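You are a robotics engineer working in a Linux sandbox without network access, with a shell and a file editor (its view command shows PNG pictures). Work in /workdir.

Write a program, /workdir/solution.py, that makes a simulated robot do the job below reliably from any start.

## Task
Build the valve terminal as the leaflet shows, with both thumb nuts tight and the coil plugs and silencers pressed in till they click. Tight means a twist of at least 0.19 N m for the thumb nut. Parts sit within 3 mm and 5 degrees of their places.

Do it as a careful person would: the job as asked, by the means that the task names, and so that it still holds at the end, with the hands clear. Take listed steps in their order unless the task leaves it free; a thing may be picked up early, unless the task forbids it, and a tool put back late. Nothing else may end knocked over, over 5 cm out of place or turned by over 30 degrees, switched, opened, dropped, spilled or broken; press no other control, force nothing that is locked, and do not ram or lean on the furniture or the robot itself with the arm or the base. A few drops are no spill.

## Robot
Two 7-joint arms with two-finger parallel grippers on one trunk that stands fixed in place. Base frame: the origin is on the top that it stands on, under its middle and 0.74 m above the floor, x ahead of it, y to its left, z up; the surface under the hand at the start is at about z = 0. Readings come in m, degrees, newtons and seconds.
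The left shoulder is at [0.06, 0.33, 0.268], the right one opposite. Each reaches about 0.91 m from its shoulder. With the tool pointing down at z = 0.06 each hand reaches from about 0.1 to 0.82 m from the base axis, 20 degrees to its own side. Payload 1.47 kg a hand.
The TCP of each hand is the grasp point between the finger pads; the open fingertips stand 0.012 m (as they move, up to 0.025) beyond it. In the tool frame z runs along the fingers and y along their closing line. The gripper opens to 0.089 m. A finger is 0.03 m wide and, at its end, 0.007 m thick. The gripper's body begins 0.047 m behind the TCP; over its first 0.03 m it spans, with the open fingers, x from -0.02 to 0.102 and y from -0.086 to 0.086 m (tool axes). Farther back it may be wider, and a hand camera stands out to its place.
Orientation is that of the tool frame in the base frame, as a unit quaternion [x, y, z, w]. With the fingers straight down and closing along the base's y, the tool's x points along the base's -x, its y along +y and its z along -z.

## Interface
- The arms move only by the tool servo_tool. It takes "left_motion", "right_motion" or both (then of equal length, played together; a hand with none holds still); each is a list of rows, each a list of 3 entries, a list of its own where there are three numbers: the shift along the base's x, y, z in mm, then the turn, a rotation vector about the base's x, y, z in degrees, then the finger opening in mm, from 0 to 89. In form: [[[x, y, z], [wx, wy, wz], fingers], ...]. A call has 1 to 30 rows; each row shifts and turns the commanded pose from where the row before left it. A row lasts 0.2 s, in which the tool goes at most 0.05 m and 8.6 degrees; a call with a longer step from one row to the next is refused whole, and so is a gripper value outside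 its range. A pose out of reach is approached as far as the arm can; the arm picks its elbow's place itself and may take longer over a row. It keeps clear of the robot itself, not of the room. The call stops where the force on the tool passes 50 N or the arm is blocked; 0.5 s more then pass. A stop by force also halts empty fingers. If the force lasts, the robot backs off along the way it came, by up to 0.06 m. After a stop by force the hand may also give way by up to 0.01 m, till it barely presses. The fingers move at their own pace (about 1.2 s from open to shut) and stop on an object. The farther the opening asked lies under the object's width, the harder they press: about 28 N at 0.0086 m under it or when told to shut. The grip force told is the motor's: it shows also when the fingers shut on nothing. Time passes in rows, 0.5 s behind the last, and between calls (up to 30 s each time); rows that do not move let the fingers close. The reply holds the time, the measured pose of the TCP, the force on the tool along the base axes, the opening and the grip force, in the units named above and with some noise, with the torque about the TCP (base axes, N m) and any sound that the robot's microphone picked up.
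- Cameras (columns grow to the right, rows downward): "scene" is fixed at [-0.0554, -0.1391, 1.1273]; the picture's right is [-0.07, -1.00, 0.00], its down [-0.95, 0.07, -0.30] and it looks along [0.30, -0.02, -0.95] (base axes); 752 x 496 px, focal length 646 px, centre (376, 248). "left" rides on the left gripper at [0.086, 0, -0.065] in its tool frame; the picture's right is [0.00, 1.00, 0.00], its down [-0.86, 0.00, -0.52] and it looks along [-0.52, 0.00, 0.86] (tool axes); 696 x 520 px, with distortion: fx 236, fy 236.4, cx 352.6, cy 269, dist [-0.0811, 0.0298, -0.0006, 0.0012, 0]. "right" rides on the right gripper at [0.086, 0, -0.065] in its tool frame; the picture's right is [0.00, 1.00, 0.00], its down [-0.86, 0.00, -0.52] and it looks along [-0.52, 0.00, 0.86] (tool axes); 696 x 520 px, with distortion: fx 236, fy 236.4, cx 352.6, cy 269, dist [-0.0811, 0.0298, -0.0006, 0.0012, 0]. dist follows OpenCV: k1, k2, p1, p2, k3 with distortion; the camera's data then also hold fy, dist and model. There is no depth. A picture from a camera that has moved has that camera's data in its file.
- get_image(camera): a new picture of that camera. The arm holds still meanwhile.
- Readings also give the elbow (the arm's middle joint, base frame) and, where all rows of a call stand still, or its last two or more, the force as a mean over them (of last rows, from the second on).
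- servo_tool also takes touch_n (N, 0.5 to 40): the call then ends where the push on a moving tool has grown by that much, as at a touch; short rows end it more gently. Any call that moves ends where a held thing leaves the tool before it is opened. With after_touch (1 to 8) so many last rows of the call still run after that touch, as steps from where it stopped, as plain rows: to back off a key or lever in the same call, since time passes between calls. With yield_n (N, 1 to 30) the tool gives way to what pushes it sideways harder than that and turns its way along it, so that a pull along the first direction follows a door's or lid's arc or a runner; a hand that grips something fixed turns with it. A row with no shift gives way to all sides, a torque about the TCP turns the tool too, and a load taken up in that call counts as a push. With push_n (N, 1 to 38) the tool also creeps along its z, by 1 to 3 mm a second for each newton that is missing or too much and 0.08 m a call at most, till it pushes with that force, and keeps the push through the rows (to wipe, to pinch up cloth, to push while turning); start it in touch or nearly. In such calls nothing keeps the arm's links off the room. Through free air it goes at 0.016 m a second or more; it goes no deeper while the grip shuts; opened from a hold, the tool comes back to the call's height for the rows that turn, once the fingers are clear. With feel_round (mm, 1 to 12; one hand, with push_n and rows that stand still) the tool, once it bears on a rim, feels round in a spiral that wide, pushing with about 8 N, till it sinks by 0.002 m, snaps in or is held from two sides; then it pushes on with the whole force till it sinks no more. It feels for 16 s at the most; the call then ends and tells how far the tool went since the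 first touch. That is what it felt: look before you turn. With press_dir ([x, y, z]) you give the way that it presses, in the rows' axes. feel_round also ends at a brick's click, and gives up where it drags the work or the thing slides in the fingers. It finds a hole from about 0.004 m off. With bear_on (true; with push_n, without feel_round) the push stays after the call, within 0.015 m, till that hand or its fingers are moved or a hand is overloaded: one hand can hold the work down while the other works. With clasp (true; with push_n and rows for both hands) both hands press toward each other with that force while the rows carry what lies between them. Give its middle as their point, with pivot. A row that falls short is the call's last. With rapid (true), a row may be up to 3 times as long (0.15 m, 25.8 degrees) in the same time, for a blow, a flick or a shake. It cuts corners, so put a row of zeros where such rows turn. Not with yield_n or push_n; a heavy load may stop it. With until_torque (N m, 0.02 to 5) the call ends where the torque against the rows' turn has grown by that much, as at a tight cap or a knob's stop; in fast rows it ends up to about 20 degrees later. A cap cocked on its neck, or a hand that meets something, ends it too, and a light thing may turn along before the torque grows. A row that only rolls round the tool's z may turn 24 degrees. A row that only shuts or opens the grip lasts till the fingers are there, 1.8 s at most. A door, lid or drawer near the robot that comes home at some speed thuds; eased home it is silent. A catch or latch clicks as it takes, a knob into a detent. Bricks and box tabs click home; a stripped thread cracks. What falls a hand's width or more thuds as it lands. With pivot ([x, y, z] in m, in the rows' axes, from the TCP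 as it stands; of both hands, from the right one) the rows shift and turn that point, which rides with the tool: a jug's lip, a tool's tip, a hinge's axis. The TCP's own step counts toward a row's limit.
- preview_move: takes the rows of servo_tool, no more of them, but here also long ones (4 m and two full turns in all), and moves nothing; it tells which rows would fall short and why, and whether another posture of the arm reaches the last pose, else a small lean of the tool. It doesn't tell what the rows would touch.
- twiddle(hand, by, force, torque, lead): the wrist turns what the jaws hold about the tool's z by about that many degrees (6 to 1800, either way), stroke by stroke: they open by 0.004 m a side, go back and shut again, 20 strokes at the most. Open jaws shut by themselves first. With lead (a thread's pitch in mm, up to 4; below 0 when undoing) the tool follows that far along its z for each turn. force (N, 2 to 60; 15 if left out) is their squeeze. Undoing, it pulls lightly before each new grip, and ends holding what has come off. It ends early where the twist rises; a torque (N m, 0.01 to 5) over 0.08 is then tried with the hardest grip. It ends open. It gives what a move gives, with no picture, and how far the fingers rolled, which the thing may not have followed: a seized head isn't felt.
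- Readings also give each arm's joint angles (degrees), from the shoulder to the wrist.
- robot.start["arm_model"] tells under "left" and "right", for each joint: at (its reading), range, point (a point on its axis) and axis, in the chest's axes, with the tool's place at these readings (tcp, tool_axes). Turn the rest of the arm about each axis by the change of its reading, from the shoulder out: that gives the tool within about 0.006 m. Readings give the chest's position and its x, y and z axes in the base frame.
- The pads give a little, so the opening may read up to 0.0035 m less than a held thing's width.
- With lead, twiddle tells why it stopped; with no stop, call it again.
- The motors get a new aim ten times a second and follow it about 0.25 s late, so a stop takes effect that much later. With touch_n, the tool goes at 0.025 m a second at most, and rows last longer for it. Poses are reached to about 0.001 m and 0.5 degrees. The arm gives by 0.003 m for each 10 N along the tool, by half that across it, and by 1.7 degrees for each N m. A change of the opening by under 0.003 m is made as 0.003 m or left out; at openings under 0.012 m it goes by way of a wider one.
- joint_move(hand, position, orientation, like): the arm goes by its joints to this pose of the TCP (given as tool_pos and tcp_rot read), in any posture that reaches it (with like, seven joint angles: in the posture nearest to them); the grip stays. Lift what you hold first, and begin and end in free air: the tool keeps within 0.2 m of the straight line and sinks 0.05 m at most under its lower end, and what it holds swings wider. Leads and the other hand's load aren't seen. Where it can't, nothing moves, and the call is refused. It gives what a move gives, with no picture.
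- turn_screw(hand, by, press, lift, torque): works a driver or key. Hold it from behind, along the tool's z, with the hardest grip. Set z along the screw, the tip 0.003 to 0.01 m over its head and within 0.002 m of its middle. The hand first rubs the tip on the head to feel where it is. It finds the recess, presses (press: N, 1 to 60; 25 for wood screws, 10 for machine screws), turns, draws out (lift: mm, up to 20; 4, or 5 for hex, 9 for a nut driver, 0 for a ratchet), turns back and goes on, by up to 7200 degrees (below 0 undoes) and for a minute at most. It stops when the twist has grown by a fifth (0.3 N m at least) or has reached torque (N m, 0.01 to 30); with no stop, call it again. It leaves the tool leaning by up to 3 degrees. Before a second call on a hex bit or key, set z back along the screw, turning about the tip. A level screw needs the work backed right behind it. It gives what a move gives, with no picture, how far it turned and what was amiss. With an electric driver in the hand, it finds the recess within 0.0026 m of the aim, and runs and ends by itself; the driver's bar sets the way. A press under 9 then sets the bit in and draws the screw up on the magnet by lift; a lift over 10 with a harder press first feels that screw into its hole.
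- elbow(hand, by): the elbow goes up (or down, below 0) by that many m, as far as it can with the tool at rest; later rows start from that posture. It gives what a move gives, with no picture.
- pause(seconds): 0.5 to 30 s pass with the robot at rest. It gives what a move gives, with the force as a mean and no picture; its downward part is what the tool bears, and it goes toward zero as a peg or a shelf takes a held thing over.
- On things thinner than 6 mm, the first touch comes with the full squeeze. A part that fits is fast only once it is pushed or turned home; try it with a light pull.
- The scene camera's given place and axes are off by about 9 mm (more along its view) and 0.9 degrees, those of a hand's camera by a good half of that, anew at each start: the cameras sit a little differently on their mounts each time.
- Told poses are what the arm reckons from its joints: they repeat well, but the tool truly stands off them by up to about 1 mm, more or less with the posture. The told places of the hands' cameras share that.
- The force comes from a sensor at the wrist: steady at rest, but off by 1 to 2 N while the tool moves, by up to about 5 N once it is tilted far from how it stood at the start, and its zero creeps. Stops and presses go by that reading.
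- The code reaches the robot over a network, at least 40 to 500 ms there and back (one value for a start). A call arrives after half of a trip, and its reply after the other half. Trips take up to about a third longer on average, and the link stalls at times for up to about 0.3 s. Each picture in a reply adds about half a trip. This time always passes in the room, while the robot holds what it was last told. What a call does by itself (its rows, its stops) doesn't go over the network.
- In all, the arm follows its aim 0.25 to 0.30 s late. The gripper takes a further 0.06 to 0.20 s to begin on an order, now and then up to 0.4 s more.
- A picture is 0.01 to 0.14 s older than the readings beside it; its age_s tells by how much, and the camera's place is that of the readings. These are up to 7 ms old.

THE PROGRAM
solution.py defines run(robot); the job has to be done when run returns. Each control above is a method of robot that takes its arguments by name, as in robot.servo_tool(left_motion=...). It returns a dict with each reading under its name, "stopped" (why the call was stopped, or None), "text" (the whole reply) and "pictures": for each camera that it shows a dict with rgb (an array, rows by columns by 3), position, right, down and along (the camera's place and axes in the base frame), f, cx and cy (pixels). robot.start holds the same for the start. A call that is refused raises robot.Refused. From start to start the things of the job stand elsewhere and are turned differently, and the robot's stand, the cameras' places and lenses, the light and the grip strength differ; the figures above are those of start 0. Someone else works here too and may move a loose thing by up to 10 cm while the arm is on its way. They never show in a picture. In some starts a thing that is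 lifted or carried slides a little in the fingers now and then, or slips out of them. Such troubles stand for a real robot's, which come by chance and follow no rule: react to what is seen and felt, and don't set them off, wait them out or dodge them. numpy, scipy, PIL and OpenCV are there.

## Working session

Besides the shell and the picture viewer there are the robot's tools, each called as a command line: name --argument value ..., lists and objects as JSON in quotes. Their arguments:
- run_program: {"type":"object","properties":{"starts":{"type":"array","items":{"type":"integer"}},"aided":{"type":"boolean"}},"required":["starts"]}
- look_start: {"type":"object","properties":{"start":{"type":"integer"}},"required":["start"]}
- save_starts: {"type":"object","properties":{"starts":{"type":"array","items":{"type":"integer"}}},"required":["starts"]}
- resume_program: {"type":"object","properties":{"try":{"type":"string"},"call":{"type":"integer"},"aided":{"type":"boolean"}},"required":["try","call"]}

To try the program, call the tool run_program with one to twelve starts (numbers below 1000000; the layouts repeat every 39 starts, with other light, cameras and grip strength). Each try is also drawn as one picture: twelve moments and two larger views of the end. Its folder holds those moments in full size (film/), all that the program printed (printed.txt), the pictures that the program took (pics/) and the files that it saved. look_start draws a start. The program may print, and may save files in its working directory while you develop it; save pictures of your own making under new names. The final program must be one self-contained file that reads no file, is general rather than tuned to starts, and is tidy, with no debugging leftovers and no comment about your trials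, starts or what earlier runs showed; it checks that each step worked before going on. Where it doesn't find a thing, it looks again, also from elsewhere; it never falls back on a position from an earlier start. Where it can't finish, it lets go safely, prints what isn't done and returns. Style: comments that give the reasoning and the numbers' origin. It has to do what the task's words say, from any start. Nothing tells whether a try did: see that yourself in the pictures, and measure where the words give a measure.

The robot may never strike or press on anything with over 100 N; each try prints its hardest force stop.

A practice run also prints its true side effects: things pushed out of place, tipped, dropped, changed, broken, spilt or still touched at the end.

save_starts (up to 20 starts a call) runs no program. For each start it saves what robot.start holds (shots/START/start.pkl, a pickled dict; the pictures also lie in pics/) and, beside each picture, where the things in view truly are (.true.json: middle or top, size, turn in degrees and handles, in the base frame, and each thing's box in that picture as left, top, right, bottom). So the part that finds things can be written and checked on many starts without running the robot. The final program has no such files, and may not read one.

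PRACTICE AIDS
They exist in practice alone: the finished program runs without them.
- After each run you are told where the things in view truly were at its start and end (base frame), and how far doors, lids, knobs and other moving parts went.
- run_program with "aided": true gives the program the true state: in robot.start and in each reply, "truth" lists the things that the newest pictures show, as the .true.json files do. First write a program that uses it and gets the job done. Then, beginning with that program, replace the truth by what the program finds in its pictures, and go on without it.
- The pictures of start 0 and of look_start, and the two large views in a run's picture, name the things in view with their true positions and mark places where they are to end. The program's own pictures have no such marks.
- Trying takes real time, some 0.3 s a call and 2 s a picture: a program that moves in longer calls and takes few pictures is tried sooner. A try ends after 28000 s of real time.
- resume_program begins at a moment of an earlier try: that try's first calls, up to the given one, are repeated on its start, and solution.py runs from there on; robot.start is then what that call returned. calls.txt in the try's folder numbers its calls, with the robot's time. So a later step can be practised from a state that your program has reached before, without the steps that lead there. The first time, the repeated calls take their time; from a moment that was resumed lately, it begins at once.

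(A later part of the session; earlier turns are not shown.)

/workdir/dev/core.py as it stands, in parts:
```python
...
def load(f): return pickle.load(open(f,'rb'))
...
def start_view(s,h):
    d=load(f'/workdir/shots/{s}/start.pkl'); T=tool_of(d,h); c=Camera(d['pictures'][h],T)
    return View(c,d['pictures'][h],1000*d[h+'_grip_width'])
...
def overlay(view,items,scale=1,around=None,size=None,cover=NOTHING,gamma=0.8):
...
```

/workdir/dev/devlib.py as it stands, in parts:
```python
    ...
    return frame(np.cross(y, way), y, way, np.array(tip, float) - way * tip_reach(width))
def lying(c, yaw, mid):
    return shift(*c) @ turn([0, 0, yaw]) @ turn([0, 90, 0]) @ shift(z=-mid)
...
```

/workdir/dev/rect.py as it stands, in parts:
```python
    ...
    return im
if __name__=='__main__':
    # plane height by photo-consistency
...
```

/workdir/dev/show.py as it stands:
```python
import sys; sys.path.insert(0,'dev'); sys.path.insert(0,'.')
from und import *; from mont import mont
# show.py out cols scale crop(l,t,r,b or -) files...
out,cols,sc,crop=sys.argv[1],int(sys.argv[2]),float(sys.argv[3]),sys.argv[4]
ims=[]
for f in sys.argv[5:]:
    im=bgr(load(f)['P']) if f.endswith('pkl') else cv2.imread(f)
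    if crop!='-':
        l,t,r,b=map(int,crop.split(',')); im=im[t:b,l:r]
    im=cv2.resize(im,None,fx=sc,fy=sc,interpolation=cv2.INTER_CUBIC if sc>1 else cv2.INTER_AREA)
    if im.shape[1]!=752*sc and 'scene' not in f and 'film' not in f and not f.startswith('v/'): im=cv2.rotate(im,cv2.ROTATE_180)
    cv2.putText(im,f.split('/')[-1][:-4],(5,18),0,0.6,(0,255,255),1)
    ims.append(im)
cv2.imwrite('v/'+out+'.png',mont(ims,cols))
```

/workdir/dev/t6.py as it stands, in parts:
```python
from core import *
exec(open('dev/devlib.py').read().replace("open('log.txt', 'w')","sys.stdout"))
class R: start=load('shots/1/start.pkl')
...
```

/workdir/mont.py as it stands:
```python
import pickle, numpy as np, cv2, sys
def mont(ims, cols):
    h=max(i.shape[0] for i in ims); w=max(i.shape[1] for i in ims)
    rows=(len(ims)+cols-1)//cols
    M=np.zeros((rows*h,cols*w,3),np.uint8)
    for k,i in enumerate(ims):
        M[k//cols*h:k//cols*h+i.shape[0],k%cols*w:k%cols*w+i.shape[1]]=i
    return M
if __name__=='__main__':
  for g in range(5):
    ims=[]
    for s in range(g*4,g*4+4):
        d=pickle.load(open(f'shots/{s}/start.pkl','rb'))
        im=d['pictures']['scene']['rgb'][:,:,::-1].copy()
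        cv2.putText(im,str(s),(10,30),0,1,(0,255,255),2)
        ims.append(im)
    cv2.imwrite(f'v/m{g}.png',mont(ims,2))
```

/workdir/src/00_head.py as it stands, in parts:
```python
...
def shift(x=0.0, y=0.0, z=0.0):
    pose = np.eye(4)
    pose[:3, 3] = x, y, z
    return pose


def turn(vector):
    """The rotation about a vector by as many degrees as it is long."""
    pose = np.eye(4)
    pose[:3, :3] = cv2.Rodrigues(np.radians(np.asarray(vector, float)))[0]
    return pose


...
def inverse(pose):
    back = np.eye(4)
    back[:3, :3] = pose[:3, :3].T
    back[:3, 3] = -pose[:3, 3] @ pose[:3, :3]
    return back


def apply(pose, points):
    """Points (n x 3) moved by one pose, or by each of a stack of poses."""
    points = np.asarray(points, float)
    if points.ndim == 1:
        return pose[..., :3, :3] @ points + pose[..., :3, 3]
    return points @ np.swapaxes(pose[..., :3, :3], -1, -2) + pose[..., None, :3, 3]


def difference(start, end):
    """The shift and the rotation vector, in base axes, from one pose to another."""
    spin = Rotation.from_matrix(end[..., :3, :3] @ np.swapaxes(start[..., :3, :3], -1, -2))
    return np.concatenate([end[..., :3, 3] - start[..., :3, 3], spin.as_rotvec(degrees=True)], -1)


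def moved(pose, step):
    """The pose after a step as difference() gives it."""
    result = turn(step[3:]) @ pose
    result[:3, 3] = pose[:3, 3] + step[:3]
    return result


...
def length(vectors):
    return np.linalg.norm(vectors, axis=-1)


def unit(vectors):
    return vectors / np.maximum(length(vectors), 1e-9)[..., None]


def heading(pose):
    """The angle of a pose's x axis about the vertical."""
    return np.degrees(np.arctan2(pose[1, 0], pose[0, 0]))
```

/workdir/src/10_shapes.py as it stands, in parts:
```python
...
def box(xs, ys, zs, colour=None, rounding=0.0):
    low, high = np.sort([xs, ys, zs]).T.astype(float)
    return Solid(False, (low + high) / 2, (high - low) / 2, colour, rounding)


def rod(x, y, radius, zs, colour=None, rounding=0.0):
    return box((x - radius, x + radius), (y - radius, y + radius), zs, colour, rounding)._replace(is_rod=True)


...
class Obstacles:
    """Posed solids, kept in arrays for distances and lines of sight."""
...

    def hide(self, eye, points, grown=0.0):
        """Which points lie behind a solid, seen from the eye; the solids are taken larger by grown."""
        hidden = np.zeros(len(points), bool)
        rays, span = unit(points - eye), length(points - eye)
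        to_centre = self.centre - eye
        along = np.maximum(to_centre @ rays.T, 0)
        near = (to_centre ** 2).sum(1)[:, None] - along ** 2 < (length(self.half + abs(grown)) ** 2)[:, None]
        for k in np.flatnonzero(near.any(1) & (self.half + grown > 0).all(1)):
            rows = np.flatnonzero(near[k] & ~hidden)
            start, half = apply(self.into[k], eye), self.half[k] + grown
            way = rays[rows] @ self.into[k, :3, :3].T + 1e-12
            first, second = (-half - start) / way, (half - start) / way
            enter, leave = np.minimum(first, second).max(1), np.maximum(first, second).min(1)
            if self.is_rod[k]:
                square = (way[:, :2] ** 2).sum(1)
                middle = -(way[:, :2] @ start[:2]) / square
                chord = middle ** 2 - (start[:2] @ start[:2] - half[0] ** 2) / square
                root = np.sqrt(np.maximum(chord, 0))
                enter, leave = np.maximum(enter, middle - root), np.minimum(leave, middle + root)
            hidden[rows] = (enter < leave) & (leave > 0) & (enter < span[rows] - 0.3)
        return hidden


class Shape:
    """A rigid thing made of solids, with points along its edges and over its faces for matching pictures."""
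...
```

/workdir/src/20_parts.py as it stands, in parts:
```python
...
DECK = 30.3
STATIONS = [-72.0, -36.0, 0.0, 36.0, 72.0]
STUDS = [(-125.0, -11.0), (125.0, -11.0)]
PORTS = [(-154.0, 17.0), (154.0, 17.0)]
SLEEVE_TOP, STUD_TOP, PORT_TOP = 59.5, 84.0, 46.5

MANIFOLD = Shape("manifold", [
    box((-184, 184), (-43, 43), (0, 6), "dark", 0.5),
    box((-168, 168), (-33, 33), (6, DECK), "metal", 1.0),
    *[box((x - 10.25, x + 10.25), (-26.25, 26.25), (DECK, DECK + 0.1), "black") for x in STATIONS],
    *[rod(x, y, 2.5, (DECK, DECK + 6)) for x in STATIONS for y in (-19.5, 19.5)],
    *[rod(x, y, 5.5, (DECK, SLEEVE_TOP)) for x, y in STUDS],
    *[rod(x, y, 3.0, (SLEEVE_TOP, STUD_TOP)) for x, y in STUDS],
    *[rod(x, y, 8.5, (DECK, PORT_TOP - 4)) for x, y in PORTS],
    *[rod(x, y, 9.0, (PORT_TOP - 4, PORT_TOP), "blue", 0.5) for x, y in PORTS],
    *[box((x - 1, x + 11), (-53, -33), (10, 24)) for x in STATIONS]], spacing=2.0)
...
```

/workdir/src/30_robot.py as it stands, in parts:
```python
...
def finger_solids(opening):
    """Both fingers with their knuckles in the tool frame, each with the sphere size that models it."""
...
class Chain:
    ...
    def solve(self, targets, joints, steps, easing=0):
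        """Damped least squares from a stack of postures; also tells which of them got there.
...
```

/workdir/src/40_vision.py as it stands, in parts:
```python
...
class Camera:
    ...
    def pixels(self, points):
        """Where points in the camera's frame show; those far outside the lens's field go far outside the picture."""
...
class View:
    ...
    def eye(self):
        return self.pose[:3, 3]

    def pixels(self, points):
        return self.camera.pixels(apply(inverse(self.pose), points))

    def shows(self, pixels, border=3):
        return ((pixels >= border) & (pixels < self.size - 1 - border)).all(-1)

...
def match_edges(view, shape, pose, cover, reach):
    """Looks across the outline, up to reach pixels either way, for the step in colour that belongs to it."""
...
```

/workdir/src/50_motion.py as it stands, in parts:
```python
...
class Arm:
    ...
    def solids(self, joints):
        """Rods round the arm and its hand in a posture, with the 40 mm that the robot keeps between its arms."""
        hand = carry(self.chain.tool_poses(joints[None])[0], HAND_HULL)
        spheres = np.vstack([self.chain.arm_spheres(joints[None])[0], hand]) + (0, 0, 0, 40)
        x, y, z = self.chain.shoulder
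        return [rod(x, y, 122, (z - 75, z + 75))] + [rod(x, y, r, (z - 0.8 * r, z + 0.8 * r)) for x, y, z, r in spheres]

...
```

```bash
cd /workdir; cut -c1-200 runs/016_start1/log.txt
```

```text
  #1 46s joint l  [262.5  79.4 159.4] F [-0.2  0.3 -0.5] T [-0.09 -0.04  0.03] w 42.0 q [ -17  -26   39  155 -118  -41   75]    dq 0.6
  #2 48s joint l  [240.4 -69.8 250.3] F [-0.5  0.8 -1.4] T [-0.24 -0.07  0.05] w 42.0 q [  7 -24  34 154 -80 -34   5]    dq 2.0
  #3 52s joint l  [290.5 108.1 117.9] F [-0.6  0.2 -0.1] T [-0.02 -0.08  0.01] w 42.0 q [  45  -19   -1  156    0   43 -136]    dq 0.9
OK [44, -19, 0, 156, 0, 43, -136]
  #4 55s joint l  [240.1 -69.1 251.1] F [-0.2  0.4 -0.8] T [-0.18 -0.05  0.06] w 42.0 q [  9 -24  32 154 -81 -33   6]    dq 1.9
back OK
  #5 58s joint l  [402.  300.8 234.8] F [-0.1 -0.1  0.2] T [ 0.03 -0.02  0.  ] w 42.0 q [  6 -25  -1 140   0  65   5]    dq 0.7
OK [5, -25, 0, 140, 0, 65, 5]
  #6 61s joint l  [240.2 -69.3 250.5] F [-0.1  0.7 -1. ] T [-0.2  -0.04  0.03] w 42.0 q [  9 -24  32 154 -80 -33   5]    dq 2.3
back OK
  #7 64s joint l  [443.  143.  223.3] F [ 0.1  1.2 -1.7] T [-0.05 -0.23 -0.1 ] w 42.0 q [  5 -25  36 154 -79  35   5]    dq 0.3
OK [5, -25, 36, 154, -79, 35, 5]
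  #8 66s joint l  [240.3 -69.6 250.3] F [ 0.1  0.6 -0.8] T [-0.18 -0.02  0.02] w 42.0 q [  9 -24  32 154 -80 -33   6]    dq 2.0
back OK
  #9 68s joint l  [398.9 206.6 209.8] F [-0.2  0.   0. ] T [ 0.01 -0.03  0.  ] w 42.0 q [ 21 -20  -1 140   0  60 -60]    dq 0.9
OK [20, -20, 0, 140, 0, 60, -60]
  #10 71s joint l  [240.2 -69.7 250.8] F [-0.1  0.6 -1.1] T [-0.2  -0.04  0.04] w 42.0 q [  9 -24  32 154 -79 -33   4]    dq 2.3
back OK
  #11 73s joint l  [368.7 121.  159.4] F [-0.1  0.2 -0.4] T [-0.03 -0.04  0.  ] w 42.0 q [  5 -25  36 154   0  35   5]    dq 0.3
OK [5, -25, 36, 154, 0, 35, 5]
  #12 76s joint l  [240.  -69.9 251. ] F [ 0.   0.6 -1.1] T [-0.22 -0.04  0.03] w 42.0 q [  9 -24  32 154 -80 -33   5]    dq 2.2
back OK
```

```bash
cd /workdir; ls runs/003_start1 runs/004_start1 runs/006_start1 runs/009_start1 runs/010_start1 runs/012_start1 | tr '\n' ' '; cat dev/und.py dev/ba.py | head -100
```

```text
runs/003_start1: calls.txt film film.png pics printed.txt solution.py x000_left.pkl x001_scene.pkl x002_left.pkl x003_left.pkl x004_left.pkl x005_left.pkl x006_left.pkl x007_left.pkl x008_left.pkl x009_left.pkl x010_left.pkl  runs/004_start1: b0.pkl b1.pkl bar0.pkl calls.txt film film.png h0.pkl m0.pkl m1.pkl m2.pkl m3.pkl m4.pkl mo0.pkl mo1.pkl mo2.pkl mt0.pkl mt1.pkl mt2.pkl n0.pkl p0.pkl p1.pkl p2.pkl p3.pkl pics printed.txt s0.pkl s1.pkl s2.pkl solution.py v0.pkl v1.pkl v2.pkl v3.pkl  runs/006_start1: blk_end.pkl blk_held.pkl blk_scene.pkl blk_side.pkl blk_under.pkl blk_under2.pkl c0.pkl c1.pkl c10.pkl c2.pkl c3.pkl c4.pkl c5.pkl c6.pkl c7.pkl c8.pkl c9.pkl calls.txt f0.pkl f22.pkl f50.pkl f89.pkl film film.png log.txt pics printed.txt solution.py  runs/009_start1: calls.txt film film.png log.txt pics printed.txt solution.py v0_-1.5_0.pkl v0_-3_0.pkl v0_0_-1.5.pkl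 v0_0_-3.pkl v0_0_0.pkl v0_0_1.5.pkl v0_0_3.pkl v0_1.5_0.pkl v0_3_0.pkl v0_after.pkl v0_held.pkl v0_hover.pkl v0_low.pkl v0_near.pkl v0_over.pkl v0_seated.pkl  runs/010_start1: calls.txt film film.png log.txt p0_0_-1.5_0.pkl p0_0_-3_0.pkl p0_0_0_-1.5.pkl p0_0_0_-3.pkl p0_0_0_0.pkl p0_0_0_1.5.pkl p0_0_0_3.pkl p0_0_1.5_0.pkl p0_0_3_0.pkl p0_0_after.pkl p0_0_held.pkl p0_0_hover.pkl p0_0_low.pkl p0_0_near.pkl p0_0_over.pkl p0_0_seated.pkl p0_0_shut.pkl pics printed.txt solution.py  runs/012_start1: calls.txt film film.png log.txt p0_0_after.pkl p0_0_held.pkl p0_0_hover.pkl p0_0_low.pkl p0_0_near.pkl p0_0_over.pkl p0_0_seated.pkl p0_0_shut.pkl p1_0_held.pkl p1_0_hover.pkl p1_0_low.pkl p1_0_shut.pkl p2_0_held.pkl p2_0_hover.pkl p2_0_low.pkl p2_0_shut.pkl pics printed.txt solution.py import pickle, numpy as np, cv2, sys
def K(P): return np.array([[P['f'],0,P['cx']],[0,P.get('fy',P['f']),P['cy']],[0,0,1]])
def load(f): return pickle.load(open(f,'rb'))
def bgr(P): return np.ascontiguousarray(P['rgb'][:,:,::-1])
import sys,glob; sys.path.insert(0,'dev'); sys.path.insert(0,'.')
from und import *
from scipy.optimize import least_squares
from scipy.sparse import lil_matrix
from scipy.spatial.transform import Rotation as Rot
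fs=sorted(glob.glob('runs/006_start1/c*.pkl'))+sorted(glob.glob('runs/004_start1/m*.pkl'))+sorted(glob.glob('runs/003_start1/x*left.pkl'))
D=[load(f) for f in fs]; Ps=[d['P'] for d in D]
for d in D[:4]:
    P=d['P']; R=Rot.from_quat(d['state']['left_tcp_rot']).as_matrix(); C=np.array([P['right'],P['down'],P['along']]).T
    print(R.T@(P['position']-np.array(d['state']['left_tool_pos'])),(R.T@C).round(4).tolist(),P['position'],P['along'])
sift=cv2.SIFT_create(contrastThreshold=0.02)
KD=[]
for P in Ps:
    g=cv2.resize(cv2.cvtColor(P['rgb'],cv2.COLOR_RGB2GRAY),None,fx=2,fy=2,interpolation=cv2.INTER_CUBIC)
    k,d=sift.detectAndCompute(g,None); uv=(np.array([p.pt for p in k])-0.25+0.5)/2-0.5; sz=np.array([p.size for p in k])
    ok=sz<12; KD.append((uv[ok],d[ok]))
def Rc(P):
    u,_,v=np.linalg.svd(np.array([P['right'],P['down'],P['along']]).T); return u@v
def rays(P,uv):
    n=cv2.undistortPoints(uv.reshape(-1,1,2).astype(float),K(P),np.array(P['dist'])).reshape(-1,2)
    r=np.c_[n,np.ones(len(n))]@Rc(P).T; return r/np.linalg.norm(r,axis=1)[:,None]
bf=cv2.BFMatcher(); obs=[];X=[]
for i in range(len(Ps)):
  for j in range(i):
    if np.linalg.norm(Ps[i]['position']-Ps[j]['position'])<0.04: continue
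    m=[a for a,b in bf.knnMatch(KD[i][1],KD[j][1],k=2) if a.distance<0.65*b.distance]
    if not m: continue
    m=m[::max(1,len(m)//25)]
    a=KD[i][0][[x.queryIdx for x in m]]; b=KD[j][0][[x.trainIdx for x in m]]
    ra,rb=rays(Ps[i],a),rays(Ps[j],b); o=Ps[j]['position']-Ps[i]['position']
    for k in range(len(m)):
        if np.linalg.norm(a[k]-b[k])<3: continue
        t=np.linalg.lstsq(np.c_[ra[k],-rb[k]],o,rcond=None)[0]
        pa=Ps[i]['position']+t[0]*ra[k]; pb=Ps[j]['position']+t[1]*rb[k]
        if min(t)>0.08 and max(t)<0.6 and np.linalg.norm(pa-pb)<0.008 and ra[k]@rb[k]<0.99 and pa[2]>-0.02:
            obs+= [(i,len(X),*a[k]),(j,len(X),*b[k])]; X.append((pa+pb)/2)
obs=np.array(obs); X=np.array(X); print(len(X),np.bincount(obs[:,0].astype(int)))
ci=obs[:,0].astype(int); pi=obs[:,1].astype(int); n=len(Ps)
R0=np.array([Rc(P) for P in Ps]); p0=np.array([P['position'] for P in Ps])
def cams(x):
    dv=x[12:12+6*n].reshape(n,6)
    R=Rot.from_rotvec(dv[:,3:]*1e-3).as_matrix()@R0@Rot.from_rotvec(x[3:6]*1e-3).as_matrix(); p=p0+R0@x[:3]*1e-3+dv[:,:3]*1e-3
    return R,p
def res(x,si,sv):
    R,p=cams(x); XX=x[12+6*n:].reshape(-1,3)*1e-3
    c=np.einsum('nji,nj->ni',R[ci],XX[pi]-p[ci]); a=c[:,0]/c[:,2]; b=c[:,1]/c[:,2]
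    k1,k2,p1,p2,_=Ps[0]['dist']; k1+=x[10]*1e-3;k2+=x[11]*1e-3; r2=a*a+b*b; k=1+k1*r2+k2*r2*r2
    a,b=a*k+2*p1*a*b+p2*(r2+2*a*a),b*k+p1*(r2+2*b*b)+2*p2*a*b
    e=np.c_[(236+x[6])*a+352.6+x[8],(236.4+x[7])*b+269+x[9]]-obs[:,2:]
    e=e/0.2; e=e/(1+(e**2).sum(1,keepdims=True)/4)**0.5
    return np.r_[e.ravel(),x[6:12]/si,(x[12:12+6*n].reshape(n,6)/(sv*np.array([1,1,1,2,2,2]))).ravel()]
x=np.r_[np.zeros(12+6*n),X.ravel()*1e3]
import scipy.sparse as sp, scipy.sparse.linalg as sl
def solve(x,si,sv):
    for it in range(25):
        def raw(x):
            R,p=cams(x); XX=x[12+6*n:].reshape(-1,3)*1e-3
            c=np.einsum('nji,nj->ni',R[ci],XX[pi]-p[ci]); a=c[:,0]/c[:,2]; b=c[:,1]/c[:,2]
            k1,k2,p1,p2,_=Ps[0]['dist']; k1+=x[10]*1e-3;k2+=x[11]*1e-3; r2=a*a+b*b; k=1+k1*r2+k2*r2*r2
            a,b=a*k+2*p1*a*b+p2*(r2+2*a*a),b*k+p1*(r2+2*b*b)+2*p2*a*b
            return (np.c_[(236+x[6])*a+352.6+x[8],(236.4+x[7])*b+269+x[9]]-obs[:,2:])
        e=raw(x); s=max(0.25,3*0.7**it); w=np.repeat(1/(1+(e**2).sum(1)/s**2)**0.5,2)/0.25; e=e.ravel(); N=len(e)
        I=[];J=[];V=[]
        for k in range(21):
            d=np.zeros_like(x)
            if k<12: d[k]=1e-3; col=np.full(N,k)
            elif k<18: d[12+k-12:12+6*n:6]=1e-3; col=np.repeat(12+6*ci+k-12,2)
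            else: d[12+6*n+k-18::3]=1e-3; col=np.repeat(12+6*n+3*pi+k-18,2)
            I.append(np.arange(N));J.append(col);V.append((raw(x+d).ravel()-e)/1e-3*w)
        A=sp.csr_matrix((np.concatenate(V),(np.concatenate(I),np.concatenate(J))),shape=(N,len(x)))
        pr=np.r_[np.zeros(6),np.full(6,1/si**2),np.tile(1/(sv*np.array([1,1,1,2,2,2]))**2,n),np.zeros(3*len(X))]
        H=(A.T@A+sp.diags(pr+1e-4)).tocsr(); g=A.T@(e*w)+pr*x; m=12+6*n
        Hp=H[m:,m:].tobsr((3,3)); Hi=sp.bsr_matrix((np.linalg.inv(Hp.data),Hp.indices,Hp.indptr),shape=Hp.shape); B=H[:m,m:]
        dc=np.linalg.solve((H[:m,:m]-B@Hi@B.T).toarray(),g[:m]-B@(Hi@g[m:])); x=x-np.r_[dc,Hi@(g[m:]-B.T@dc)]
    print('med',np.median(np.abs(e)),'he',x[:6].round(2),'intr',x[6:12].round(2)); return x
x=solve(x,1e-3,1e-3); x=solve(x,10,0.3); x=solve(x,1e-3,0.3)
print(x[12:12+6*n].reshape(n,6).round(2)[:22])
R,p=cams(x); pickle.dump({f:(R[i],p[i]) for i,f in enumerate(fs)}|{'he':x[:6]},open('dev/ba1.pkl','wb'))
```

```bash
cd /workdir; python dev/show.py out 2 1 - runs/004_start1/m0.pkl runs/004_start1/m2.pkl runs/004_start1/mo0.pkl runs/004_start1/mt1.pkl runs/006_start1/c0.pkl runs/003_start1/x004_left.pkl
```

```text
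(no output)
```

View /workdir/v/out.png

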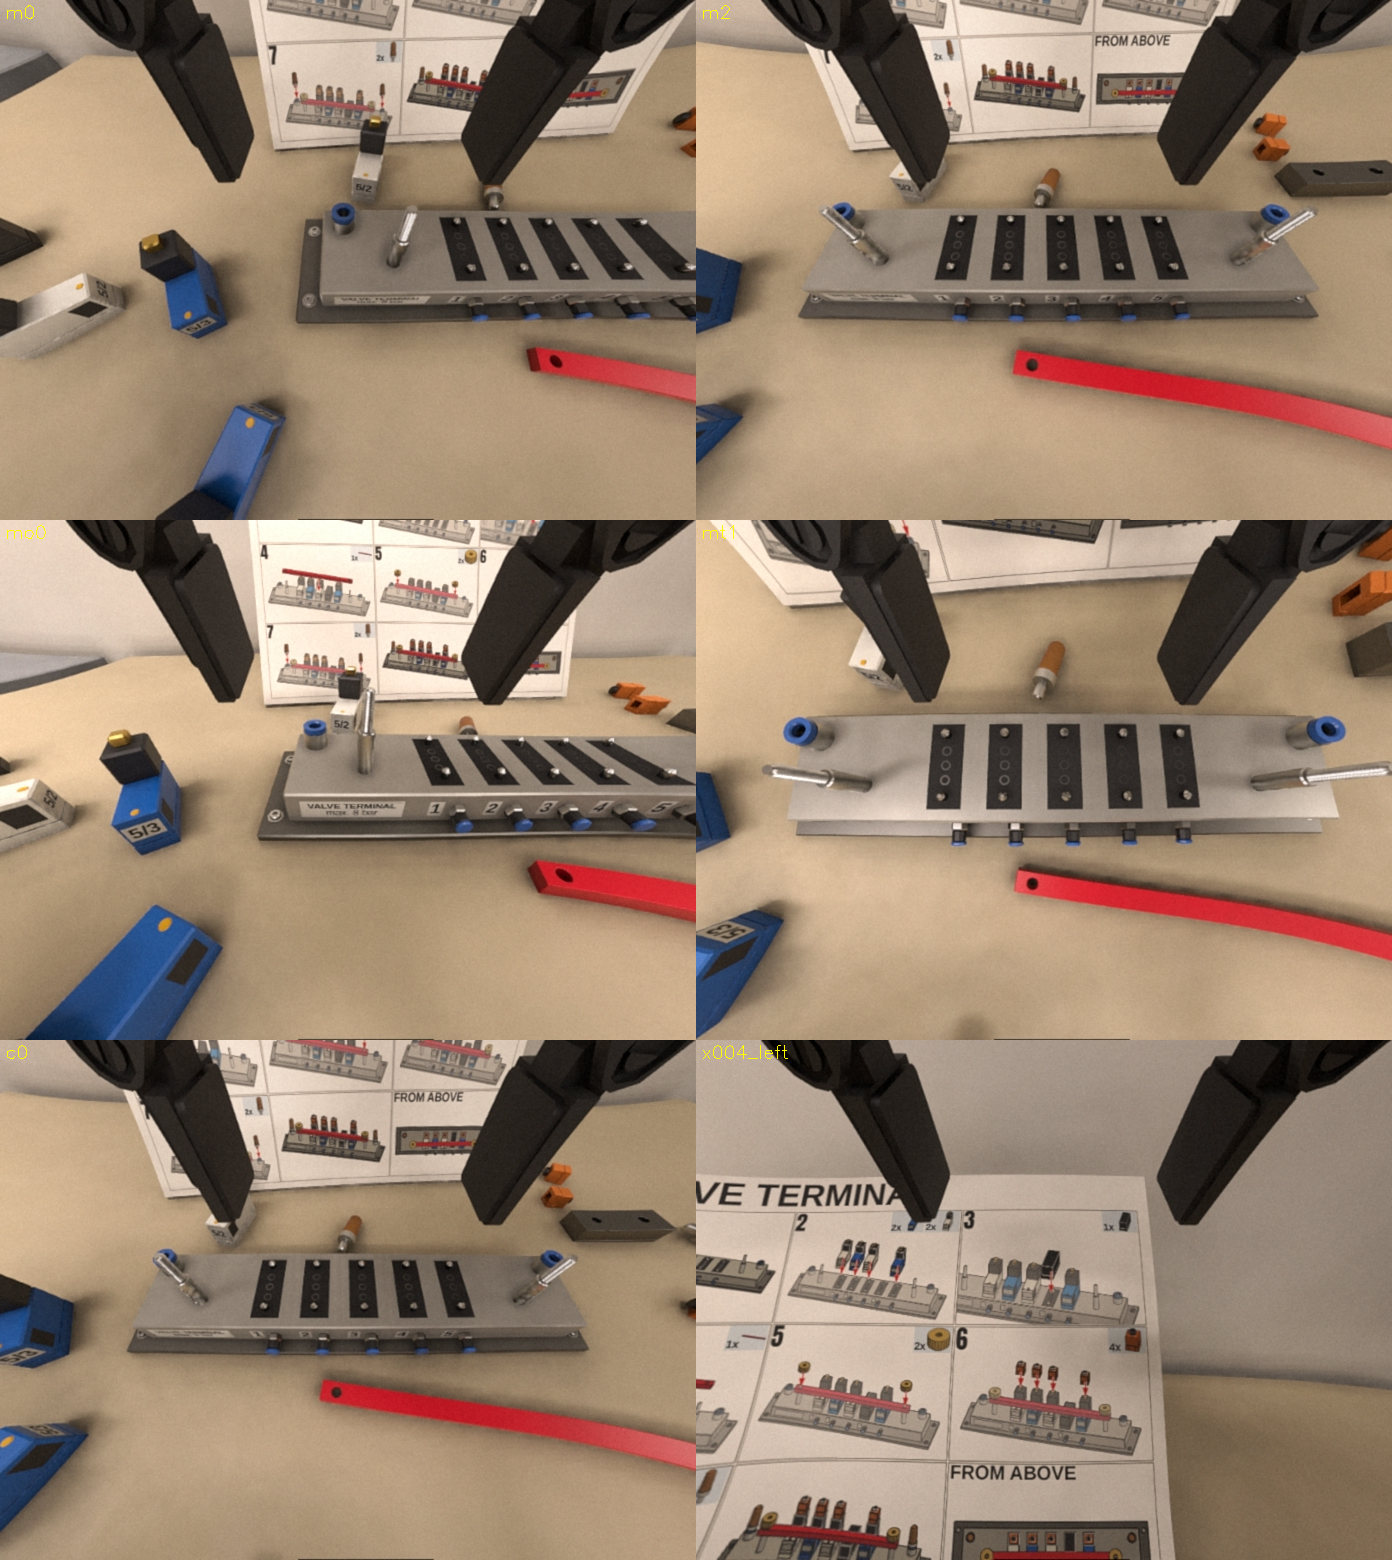

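```bash
cd /workdir; cat > dev/dims.py <<'EOF'
from core import *
exec(open('dev/devlib.py').read().split("def lying")[1].join(["def lying",""]))
class FV(View):
    """view with its own deviation"""
    dev=np.zeros(6)
    @property
    def pose(self): return moved(self.tool,self.dev)@self.camera.mount
def fingers(view): return [(moved(view.tool,view.dev),s._replace(half=s.half+2.5)) for s,_ in finger_solids(view.opening)]+[(view.tool,box((-26,26),(-90,90),(-100,-40)))]
def dim_slopes(shape,local,solids):
    D=np.zeros((len(local),3,6*len(shape.solids)))
    for n,(p,k) in enumerate(zip(local,solids)):
        s=shape.solids[k]; q=p-s.centre; tol=s.rounding+0.03
        for a in range(3):
            if s.is_rod and a<2: continue
            if abs(abs(q[a])-s.half[a])<tol: D[n,a,6*k+a]=1; D[n,a,6*k+3+a]=np.sign(q[a])
        if s.is_rod:
            D[n,0,6*k]=D[n,1,6*k+1]=1; D[n,:2,6*k+3]=unit(q[:2])
    return D
def adjust(views,objs,shapes,reaches,dims=True,free=(1,1,1,1,1,1),devs=(0.3,0.08),dimsd=1.0,verbose=True):
    """objs: list of [shapekey,pose,spread]; shapes: dict key->Shape"""
    cam=views[0].camera; keys=list(shapes); off={}; N=6+6*len(views)+6*len(objs)
    for k in keys: off[k]=N; N+=6*len(shapes[k].solids)
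    for it,reach in enumerate(reaches):
        H=np.zeros((N,N)); g=np.zeros(N); res=[]
        for i,v in enumerate(views):
            for j,(k,pose,spread) in enumerate(objs):
                sh=shapes[k]
                if not v.shows(v.pixels(apply(pose,sh.edge_points[::20]))).any(): continue
                cover=Obstacles(fingers(v)+[(p2,s) for jj,(k2,p2,_) in enumerate(objs) if jj!=j for s in shapes[k2].solids])
                m=match_edges(v,sh,pose,cover,reach)
                if len(m.misses)<10: continue
                w=m.weights/(1+(m.misses/(0.3*reach))**2)**2*np.minimum(1,length(m.slopes))
                J=np.zeros((len(w),N))
                def six(p): return np.hstack([m.slopes,np.radians(np.cross(m.points-p,m.slopes))])
                J[:,:6]=-six(v.eye)@np.kron(np.eye(2),v.tool[:3,:3])
                J[:,6+6*i:12+6*i]=-six(v.tool[:3,3])
                o=6+6*len(views)+6*j; J[:,o:o+6]=six(apply(pose,sh.middle))
                if dims and reach<2.6:
                    D=dim_slopes(sh,apply(inverse(pose),m.points),m.solids)
                    J[:,off[k]:off[k]+D.shape[2]]=np.einsum('na,nad->nd',m.slopes@pose[:3,:3],D)
                c=np.flatnonzero(np.abs(J).sum(0)); Jc=J[:,c]
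                H[np.ix_(c,c)]+=Jc.T@(Jc*w[:,None]); g[c]+=Jc.T@(w*m.misses); res.append(np.abs(m.misses[m.weights>0.5]))
        P=np.zeros(N); P[:6]=1/(np.array([10,10,10,1,1,1.])*free+1e-4)**2
        for i,v in enumerate(views):
            p=1/np.repeat(devs,3)**2; P[6+6*i:12+6*i]=p; g[6+6*i:12+6*i]-=p*v.dev
        for j,(k,pose,spread) in enumerate(objs): o=6+6*len(views)+6*j; P[o:o+6]=1/np.array(spread,float)**2
        P[6+6*len(views)+6*len(objs):]=1/dimsd**2
        d=np.linalg.solve(H+np.diag(P),g); C=np.sqrt(np.diag(np.linalg.inv(H+np.diag(P))))
        cam.mount=moved(cam.mount,d[:6])
        for i,v in enumerate(views): v.dev=v.dev+d[6+6*i:12+6*i]
        for j,ob in enumerate(objs):
            o=6+6*len(views)+6*j; mid=shift(*shapes[ob[0]].middle); ob[1]=moved(ob[1]@mid,d[o:o+6])@inverse(mid)
        if verbose: print(it,'med',np.median(np.concatenate(res)).round(3),'mount',difference(cam.told_mount,cam.mount))
        if dims and reach<2.6:
            for k in keys:
                new=[]
                for n,s in enumerate(shapes[k].solids):
                    e=d[off[k]+6*n:off[k]+6*n+6].copy()
                    if s.is_rod: e[4]=e[3]
                    if s.half[2]<0.2: e[2]+=e[5]; e[5]=0
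                    new.append(s._replace(centre=s.centre+e[:3],half=s.half+e[3:]))
                shapes[k]=Shape(k,new,2.0 if k=='manifold' else 1.0)
    return off,C
def report(shapes):
    for k,sh in shapes.items():
        print(k)
        for s in sh.solids:
            if s.colour: print('   ',s.colour,'rod' if s.is_rod else 'box','c',s.centre[:2].round(2),'half',s.half[:2].round(2),'z',(s.centre[2]+np.array([-1,1])*s.half[2]).round(2))
if __name__=='__main__':
    fs=sorted(glob.glob('runs/006_start1/c*.pkl'))+sorted(glob.glob('runs/004_start1/m*.pkl'))
    cam=start_view(1,'left').camera; he=load('dev/ba1.pkl')['he']; print(he)
    cam.mount=cam.told_mount@shift(*he[:3])@turn(np.degrees(he[3:]*1e-3))
    views=[FV(cam,load(f)['P'],89) for f in fs]
    sol=list(MANIFOLD.solids)
    sol=[s._replace(colour='steel') if s.is_rod and not s.colour and s.half[0]>2.6 else s for s in sol]
    shapes={'manifold':Shape('manifold',sol,2.0)}
    objs=[['manifold',shift(300,70,0)@turn(-90*Z),(5,5,.01,.001,.001,2)]]
    adjust(views,objs,shapes,(6,5,4,3,3,2.5,2.5,2,2,1.5,1.5,1.5))
    report(shapes); print(objs[0][1][:3,3],heading(objs[0][1])); print(np.array([v.dev for v in views]))
    pickle.dump((cam.mount,[v.dev for v in views],objs[0][1]),open('dev/cal1.pkl','wb'))
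    ims=[overlay(views[i],[(shapes['manifold'],objs[0][1])],3,apply(objs[0][1],np.array(p,float)),(300,200)) for i,p in ((11,(-130,0,40)),(15,(130,0,40)),(16,(-130,0,40)),(20,(-60,0,30)))]
    cv2.imwrite('v/out.png',mont(ims,2))
EOF
python dev/dims.py; cat shots/1/pics/000_left.true.json | head -c 900
```

```text
[ 6.92 -1.99 16.84 -2.13 -3.5  -5.63]
0 med 1.308 mount [-6.89  7.   16.61  0.28 -0.21 -0.2 ]
1 med 0.56 mount [-7.    7.04 16.99  0.31 -0.19 -0.18]
2 med 0.43 mount [-7.09  7.03 17.04  0.32 -0.15 -0.18]
3 med 0.399 mount [-7.15  6.98 16.98  0.32 -0.11 -0.19]
4 med 0.38 mount [-7.18  6.93 16.95  0.32 -0.09 -0.2 ]
5 med 0.371 mount [-6.91  6.74 16.66  0.34 -0.13 -0.23]
6 med 0.227 mount [-6.87  6.74 16.58  0.35 -0.13 -0.25]
7 med 0.176 mount [-6.84  6.74 16.58  0.36 -0.14 -0.25]
8 med 0.167 mount [-6.83  6.74 16.59  0.36 -0.14 -0.25]
9 med 0.162 mount [-6.79  6.75 16.63  0.37 -0.15 -0.26]
10 med 0.158 mount [-6.78  6.76 16.66  0.37 -0.15 -0.26]
11 med 0.158 mount [-6.76  6.76 16.69  0.37 -0.15 -0.26]
manifold
    dark box c [ 0.05 -0.8 ] half [183.76  43.12] z [-0.65  6.44]
    metal box c [-0.1  -0.18] half [169.52  33.67] z [ 6.53 30.15]
    black box c [-71.98  -0.14] half [10.31 26.31] z [30.14 30.24]
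    black box c [-36.03  -0.14] half [10.32 26.29] z [30.12 30.22]
    black box c [-0.08 -0.1 ] half [10.34 26.3 ] z [30.09 30.19]
    black box c [35.89 -0.07] half [10.3  26.32] z [30.12 30.22]
    black box c [71.84 -0.06] half [10.3  26.27] z [30.14 30.24]
    steel rod c [-125.22  -11.05] half [5.84 5.84] z [30.21 58.73]
    steel rod c [125.23 -11.33] half [5.61 5.61] z [30.18 59.32]
    steel rod c [-124.4  -11.2] half [2.48 2.48] z [59.37 84.86]
    steel rod c [125.12 -12.02] half [3.09 3.09] z [59.39 84.28]
    steel rod c [-154.8    17.61] half [8.02 8.02] z [30.33 42.5 ]
    steel rod c [154.75  17.97] half [8.29 8.29] z [30.28 42.5 ]
    blue rod c [-154.89   17.69] half [8.08 8.08] z [41.87 46.24]
    blue rod c [154.63  17.83] half [8.13 8.13] z [41.85 46.34]
[300.21  70.52   0.  ] -89.7930578914058
[[-0.12  0.1  -0.17  0.04  0.02  0.01]
 [-0.1  -0.04 -0.18 -0.03  0.01  0.01]
 [ 0.09 -0.22  0.17 -0.11 -0.05  0.08]
 [ 0.16  0.03 -0.25  0.   -0.02 -0.01]
 [ 0.03 -0.03 -0.32 -0.04 -0.02 -0.04]
 [ 0.2  -0.11 -0.08  0.01 -0.01 -0.  ]
 [ 0.2   0.14  0.31 -0.04 -0.05  0.09]
 [-0.03 -0.3   0.44 -0.1  -0.03  0.03]
 [ 0.02 -0.29  0.3  -0.09 -0.02  0.04]
 [ 0.44 -0.09  0.27 -0.06 -0.06  0.06]
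 [ 0.4  -0.05  0.25 -0.11 -0.    0.11]
 [-0.1   0.01 -0.28  0.08  0.01 -0.03]
 [-0.2  -0.01  0.09  0.01  0.03 -0.02]
 [-0.23  0.12 -0.2   0.05  0.04 -0.01]
 [ 0.08 -0.14 -0.07  0.02 -0.01 -0.01]
 [-0.07  0.16 -0.27  0.04  0.03 -0.03]
 [ 0.16  0.04  0.17  0.07 -0.02 -0.06]
 [-0.22 -0.17  0.21  0.05  0.   -0.07]
 [-0.34 -0.02 -0.1   0.05  0.04 -0.04]
 [-0.07  0.24  0.07  0.06  0.01 -0.04]
 [-0.24  0.15 -0.1   0.05  0.02 -0.08]
 [-0.07  0.47 -0.27 -0.02  0.01 -0.01]]
{"time_s": 0.0, "things": [{"name": "solenoid valve", "centre": [0.395, 0.2, 0.03], "size": [0.022, 0.054, 0.059], "yaw": -103.0, "tilt": 0, "foot_top_z": [0.0, 0.059], "box": [400, 173, 426, 215]}, {"name": "solenoid valve", "centre": [0.178, 0.279, 0.03], "size": [0.022, 0.054, 0.059], "yaw": 70.0, "tilt": 0, "foot_top_z": [0.0, 0.059], "box": [469, -4, 528, 56]}, {"name": "solenoid valve", "centre": [0.256, 0.416, 0.03], "size": [0.022, 0.054, 0.059], "yaw": 37.0, "tilt": 0, "foot_top_z": [0.0, 0.059], "box": [541, 68, 621, 120]}, {"name": "solenoid valve", "centre": [0.273, 0.329, 0.03], "size": [0.022, 0.054, 0.059], "yaw": -62.0, "tilt": 0, "foot_top_z": [0.0, 0.059], "box": [491, 86, 533, 134]}, {"name": "blanking block", "centre": [0.308, 0.513, 0.015], "size": [0.022, 0.054, 0.03], "yaw": 49.0, "tilt": 0, "foot_top_z": [0.0, 0.03], "box": [586, 115, 653, 159]}, {"name": "clamp b
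```

View /workdir/v/out.png

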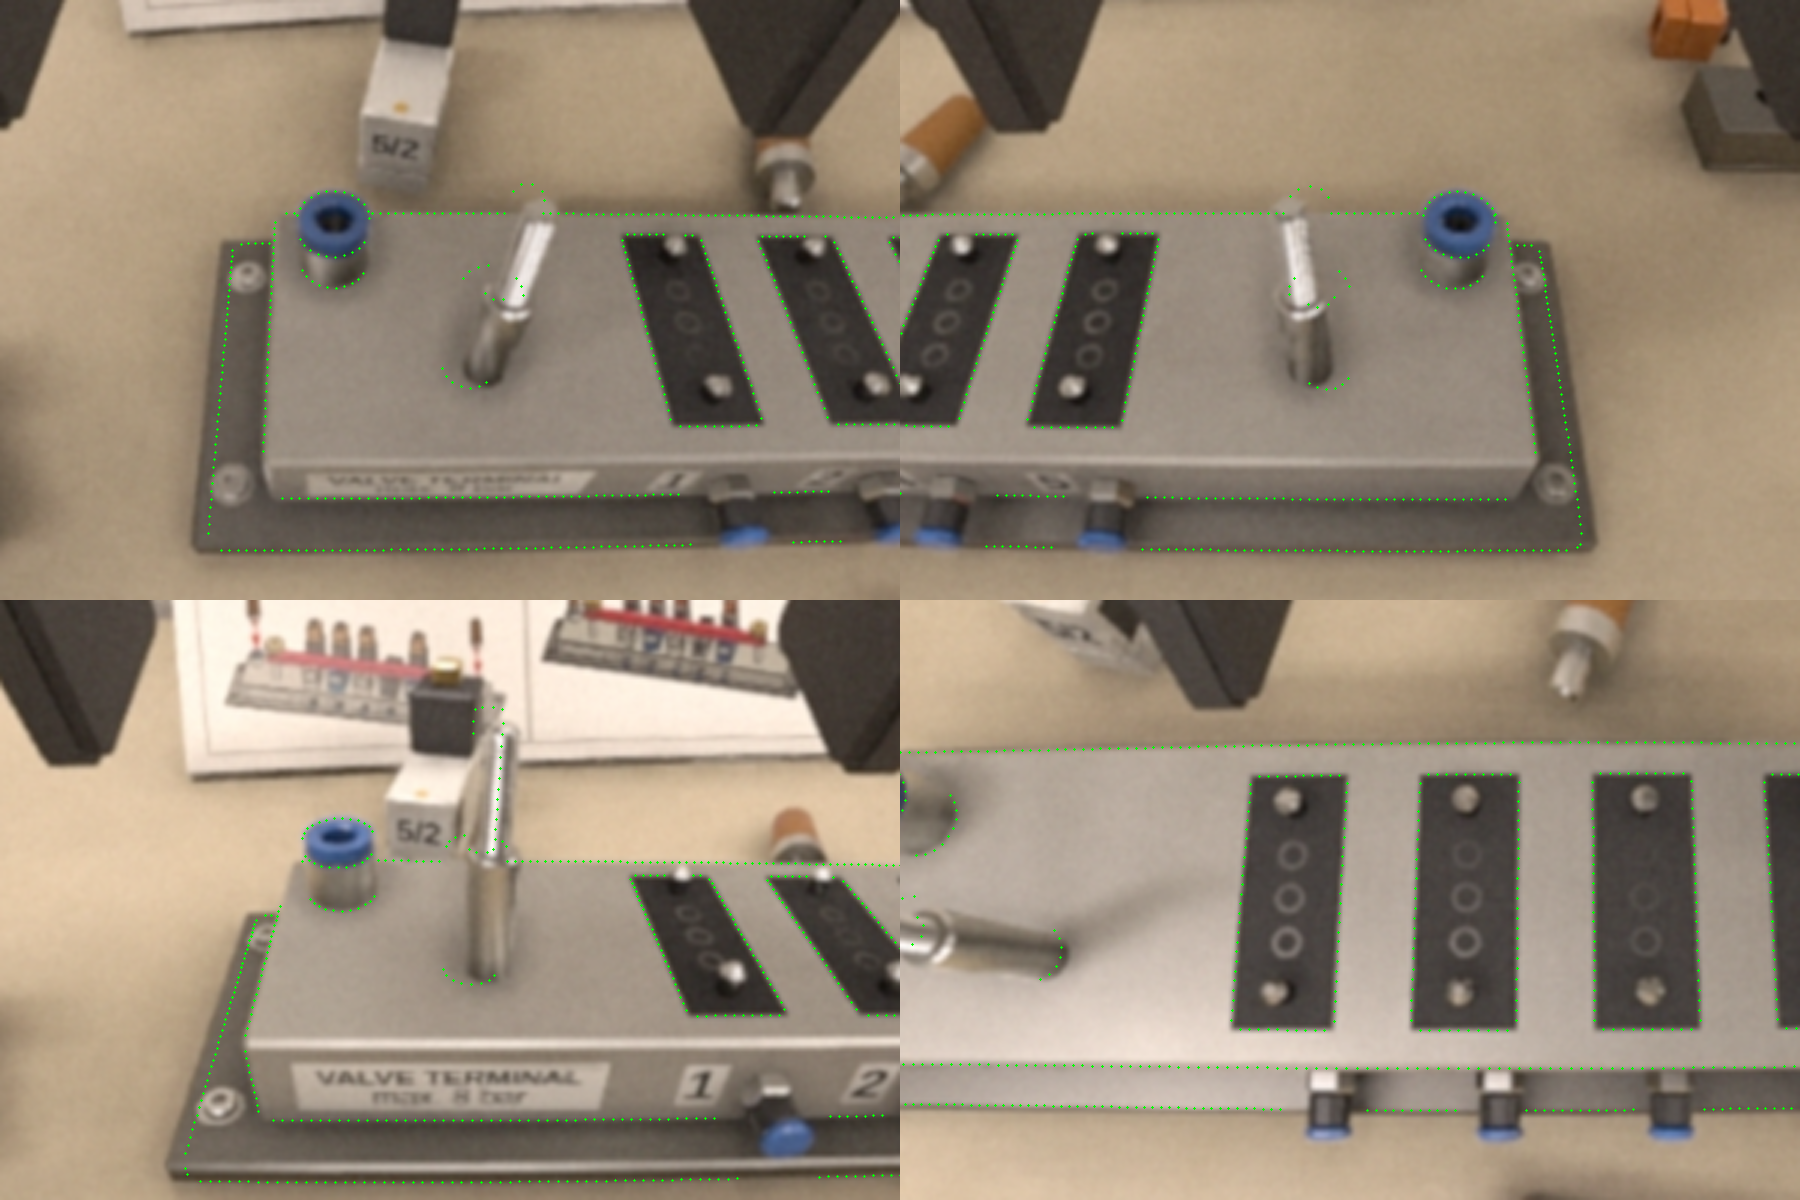

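```bash
cd /workdir; python - <<'EOF'
import re
p='src/10_shapes.py'; s=open(p).read()
s=s.replace('''    def hide(self, eye, points, grown=0.0):
        """Which points lie behind a solid, seen from the eye; the solids are taken larger by grown."""''','''    def hide(self, eye, points, grown=0.0, owners=-1):
        """Which points lie behind a solid (taken larger by grown) other than their owner, seen from the eye."""''')
s=s.replace("rows = np.flatnonzero(near[k] & ~hidden)","rows = np.flatnonzero(near[k] & ~hidden & (owners != k))")
s=s.replace('''        seen = ~self.own.hide(eye, points - 0.3 * outward - unit(points - eye), -0.05) \\
            & ~self.own.hide(eye, points + 0.7 * outward - unit(points - eye), -0.05)
''','''        seen = ~np.any([self.own.hide(eye, points + aside * outward - unit(points - eye), -0.05, self.edge_solid[rows])
                        for aside in (-0.3, 0.7)], 0)
''')
open(p,'w').write(s)
p='src/20_parts.py'; s=open(p).read()
s=s.replace("STUDS = [(-125.0, -11.0), (125.0, -11.0)]","STUDS = [(-121.0, -11.0), (121.0, -11.0)]").replace("PORTS = [(-154.0, 17.0), (154.0, 17.0)]","PORTS = [(-154.8, 17.8), (154.8, 17.8)]")
s=s.replace("59.5, 84.0, 46.5","59.0, 81.0, 46.3").replace("(-184, 184)","(-188, 188)").replace("(-168, 168), (-33, 33)","(-169.5, 169.5), (-33.7, 33.7)")
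s=s.replace("rod(x, y, 5.5, (DECK, SLEEVE_TOP))","rod(x, y, 5.0, (DECK, SLEEVE_TOP))").replace("rod(x, y, 3.0, (SLEEVE_TOP","rod(x, y, 3.2, (SLEEVE_TOP").replace("rod(x, y, 8.5, (DECK","rod(x, y, 8.1, (DECK").replace("rod(x, y, 9.0, (PORT_TOP","rod(x, y, 8.1, (PORT_TOP")
open(p,'w').write(s)
EOF
python dev/dims.py | head -30
```

```text
[ 6.92 -1.99 16.84 -2.13 -3.5  -5.63]
0 med 1.149 mount [-6.94  7.09 16.29  0.37 -0.15 -0.18]
1 med 0.504 mount [-7.    7.   16.47  0.37 -0.12 -0.17]
2 med 0.35 mount [-7.    6.91 16.47  0.36 -0.1  -0.17]
3 med 0.31 mount [-6.96  6.85 16.45  0.36 -0.1  -0.19]
4 med 0.285 mount [-6.93  6.82 16.44  0.36 -0.1  -0.2 ]
5 med 0.266 mount [-6.86  6.77 16.61  0.36 -0.14 -0.22]
6 med 0.234 mount [-6.81  6.73 16.67  0.35 -0.16 -0.25]
7 med 0.194 mount [-6.81  6.74 16.64  0.36 -0.16 -0.25]
8 med 0.182 mount [-6.81  6.74 16.62  0.36 -0.15 -0.25]
9 med 0.175 mount [-6.8   6.75 16.61  0.36 -0.15 -0.25]
10 med 0.172 mount [-6.8   6.75 16.61  0.37 -0.15 -0.25]
11 med 0.171 mount [-6.79  6.74 16.61  0.37 -0.15 -0.25]
manifold
    dark box c [-0.11 -1.46] half [187.6   41.97] z [-0.7   5.91]
    metal box c [-0.08  0.15] half [169.55  33.76] z [ 6.79 30.21]
    black box c [-71.95   0.26] half [10.31 26.31] z [30.21 30.31]
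    black box c [-36.     0.26] half [10.33 26.31] z [30.18 30.28]
    black box c [-0.04  0.29] half [10.34 26.31] z [30.15 30.25]
    black box c [35.93  0.32] half [10.3  26.32] z [30.18 30.28]
    black box c [71.88  0.33] half [10.3  26.27] z [30.21 30.31]
    steel rod c [-121.26  -11.45] half [4.54 4.54] z [30.27 59.14]
    steel rod c [121.49 -11.53] half [4.81 4.81] z [30.63 58.7 ]
    steel rod c [-120.96  -11.07] half [3.24 3.24] z [59.56 81.26]
    steel rod c [121.27 -11.51] half [2.82 2.82] z [58.61 81.09]
    steel rod c [-154.78   17.97] half [8.14 8.14] z [30.53 42.01]
    steel rod c [154.78  18.37] half [8.35 8.35] z [30.4  41.35]
    blue rod c [-154.83   18.06] half [7.93 7.93] z [41.88 46.47]
    blue rod c [154.66  18.21] half [8.02 8.02] z [41.84 46.53]
[299.86  70.54   0.  ] -89.79359870754277
```

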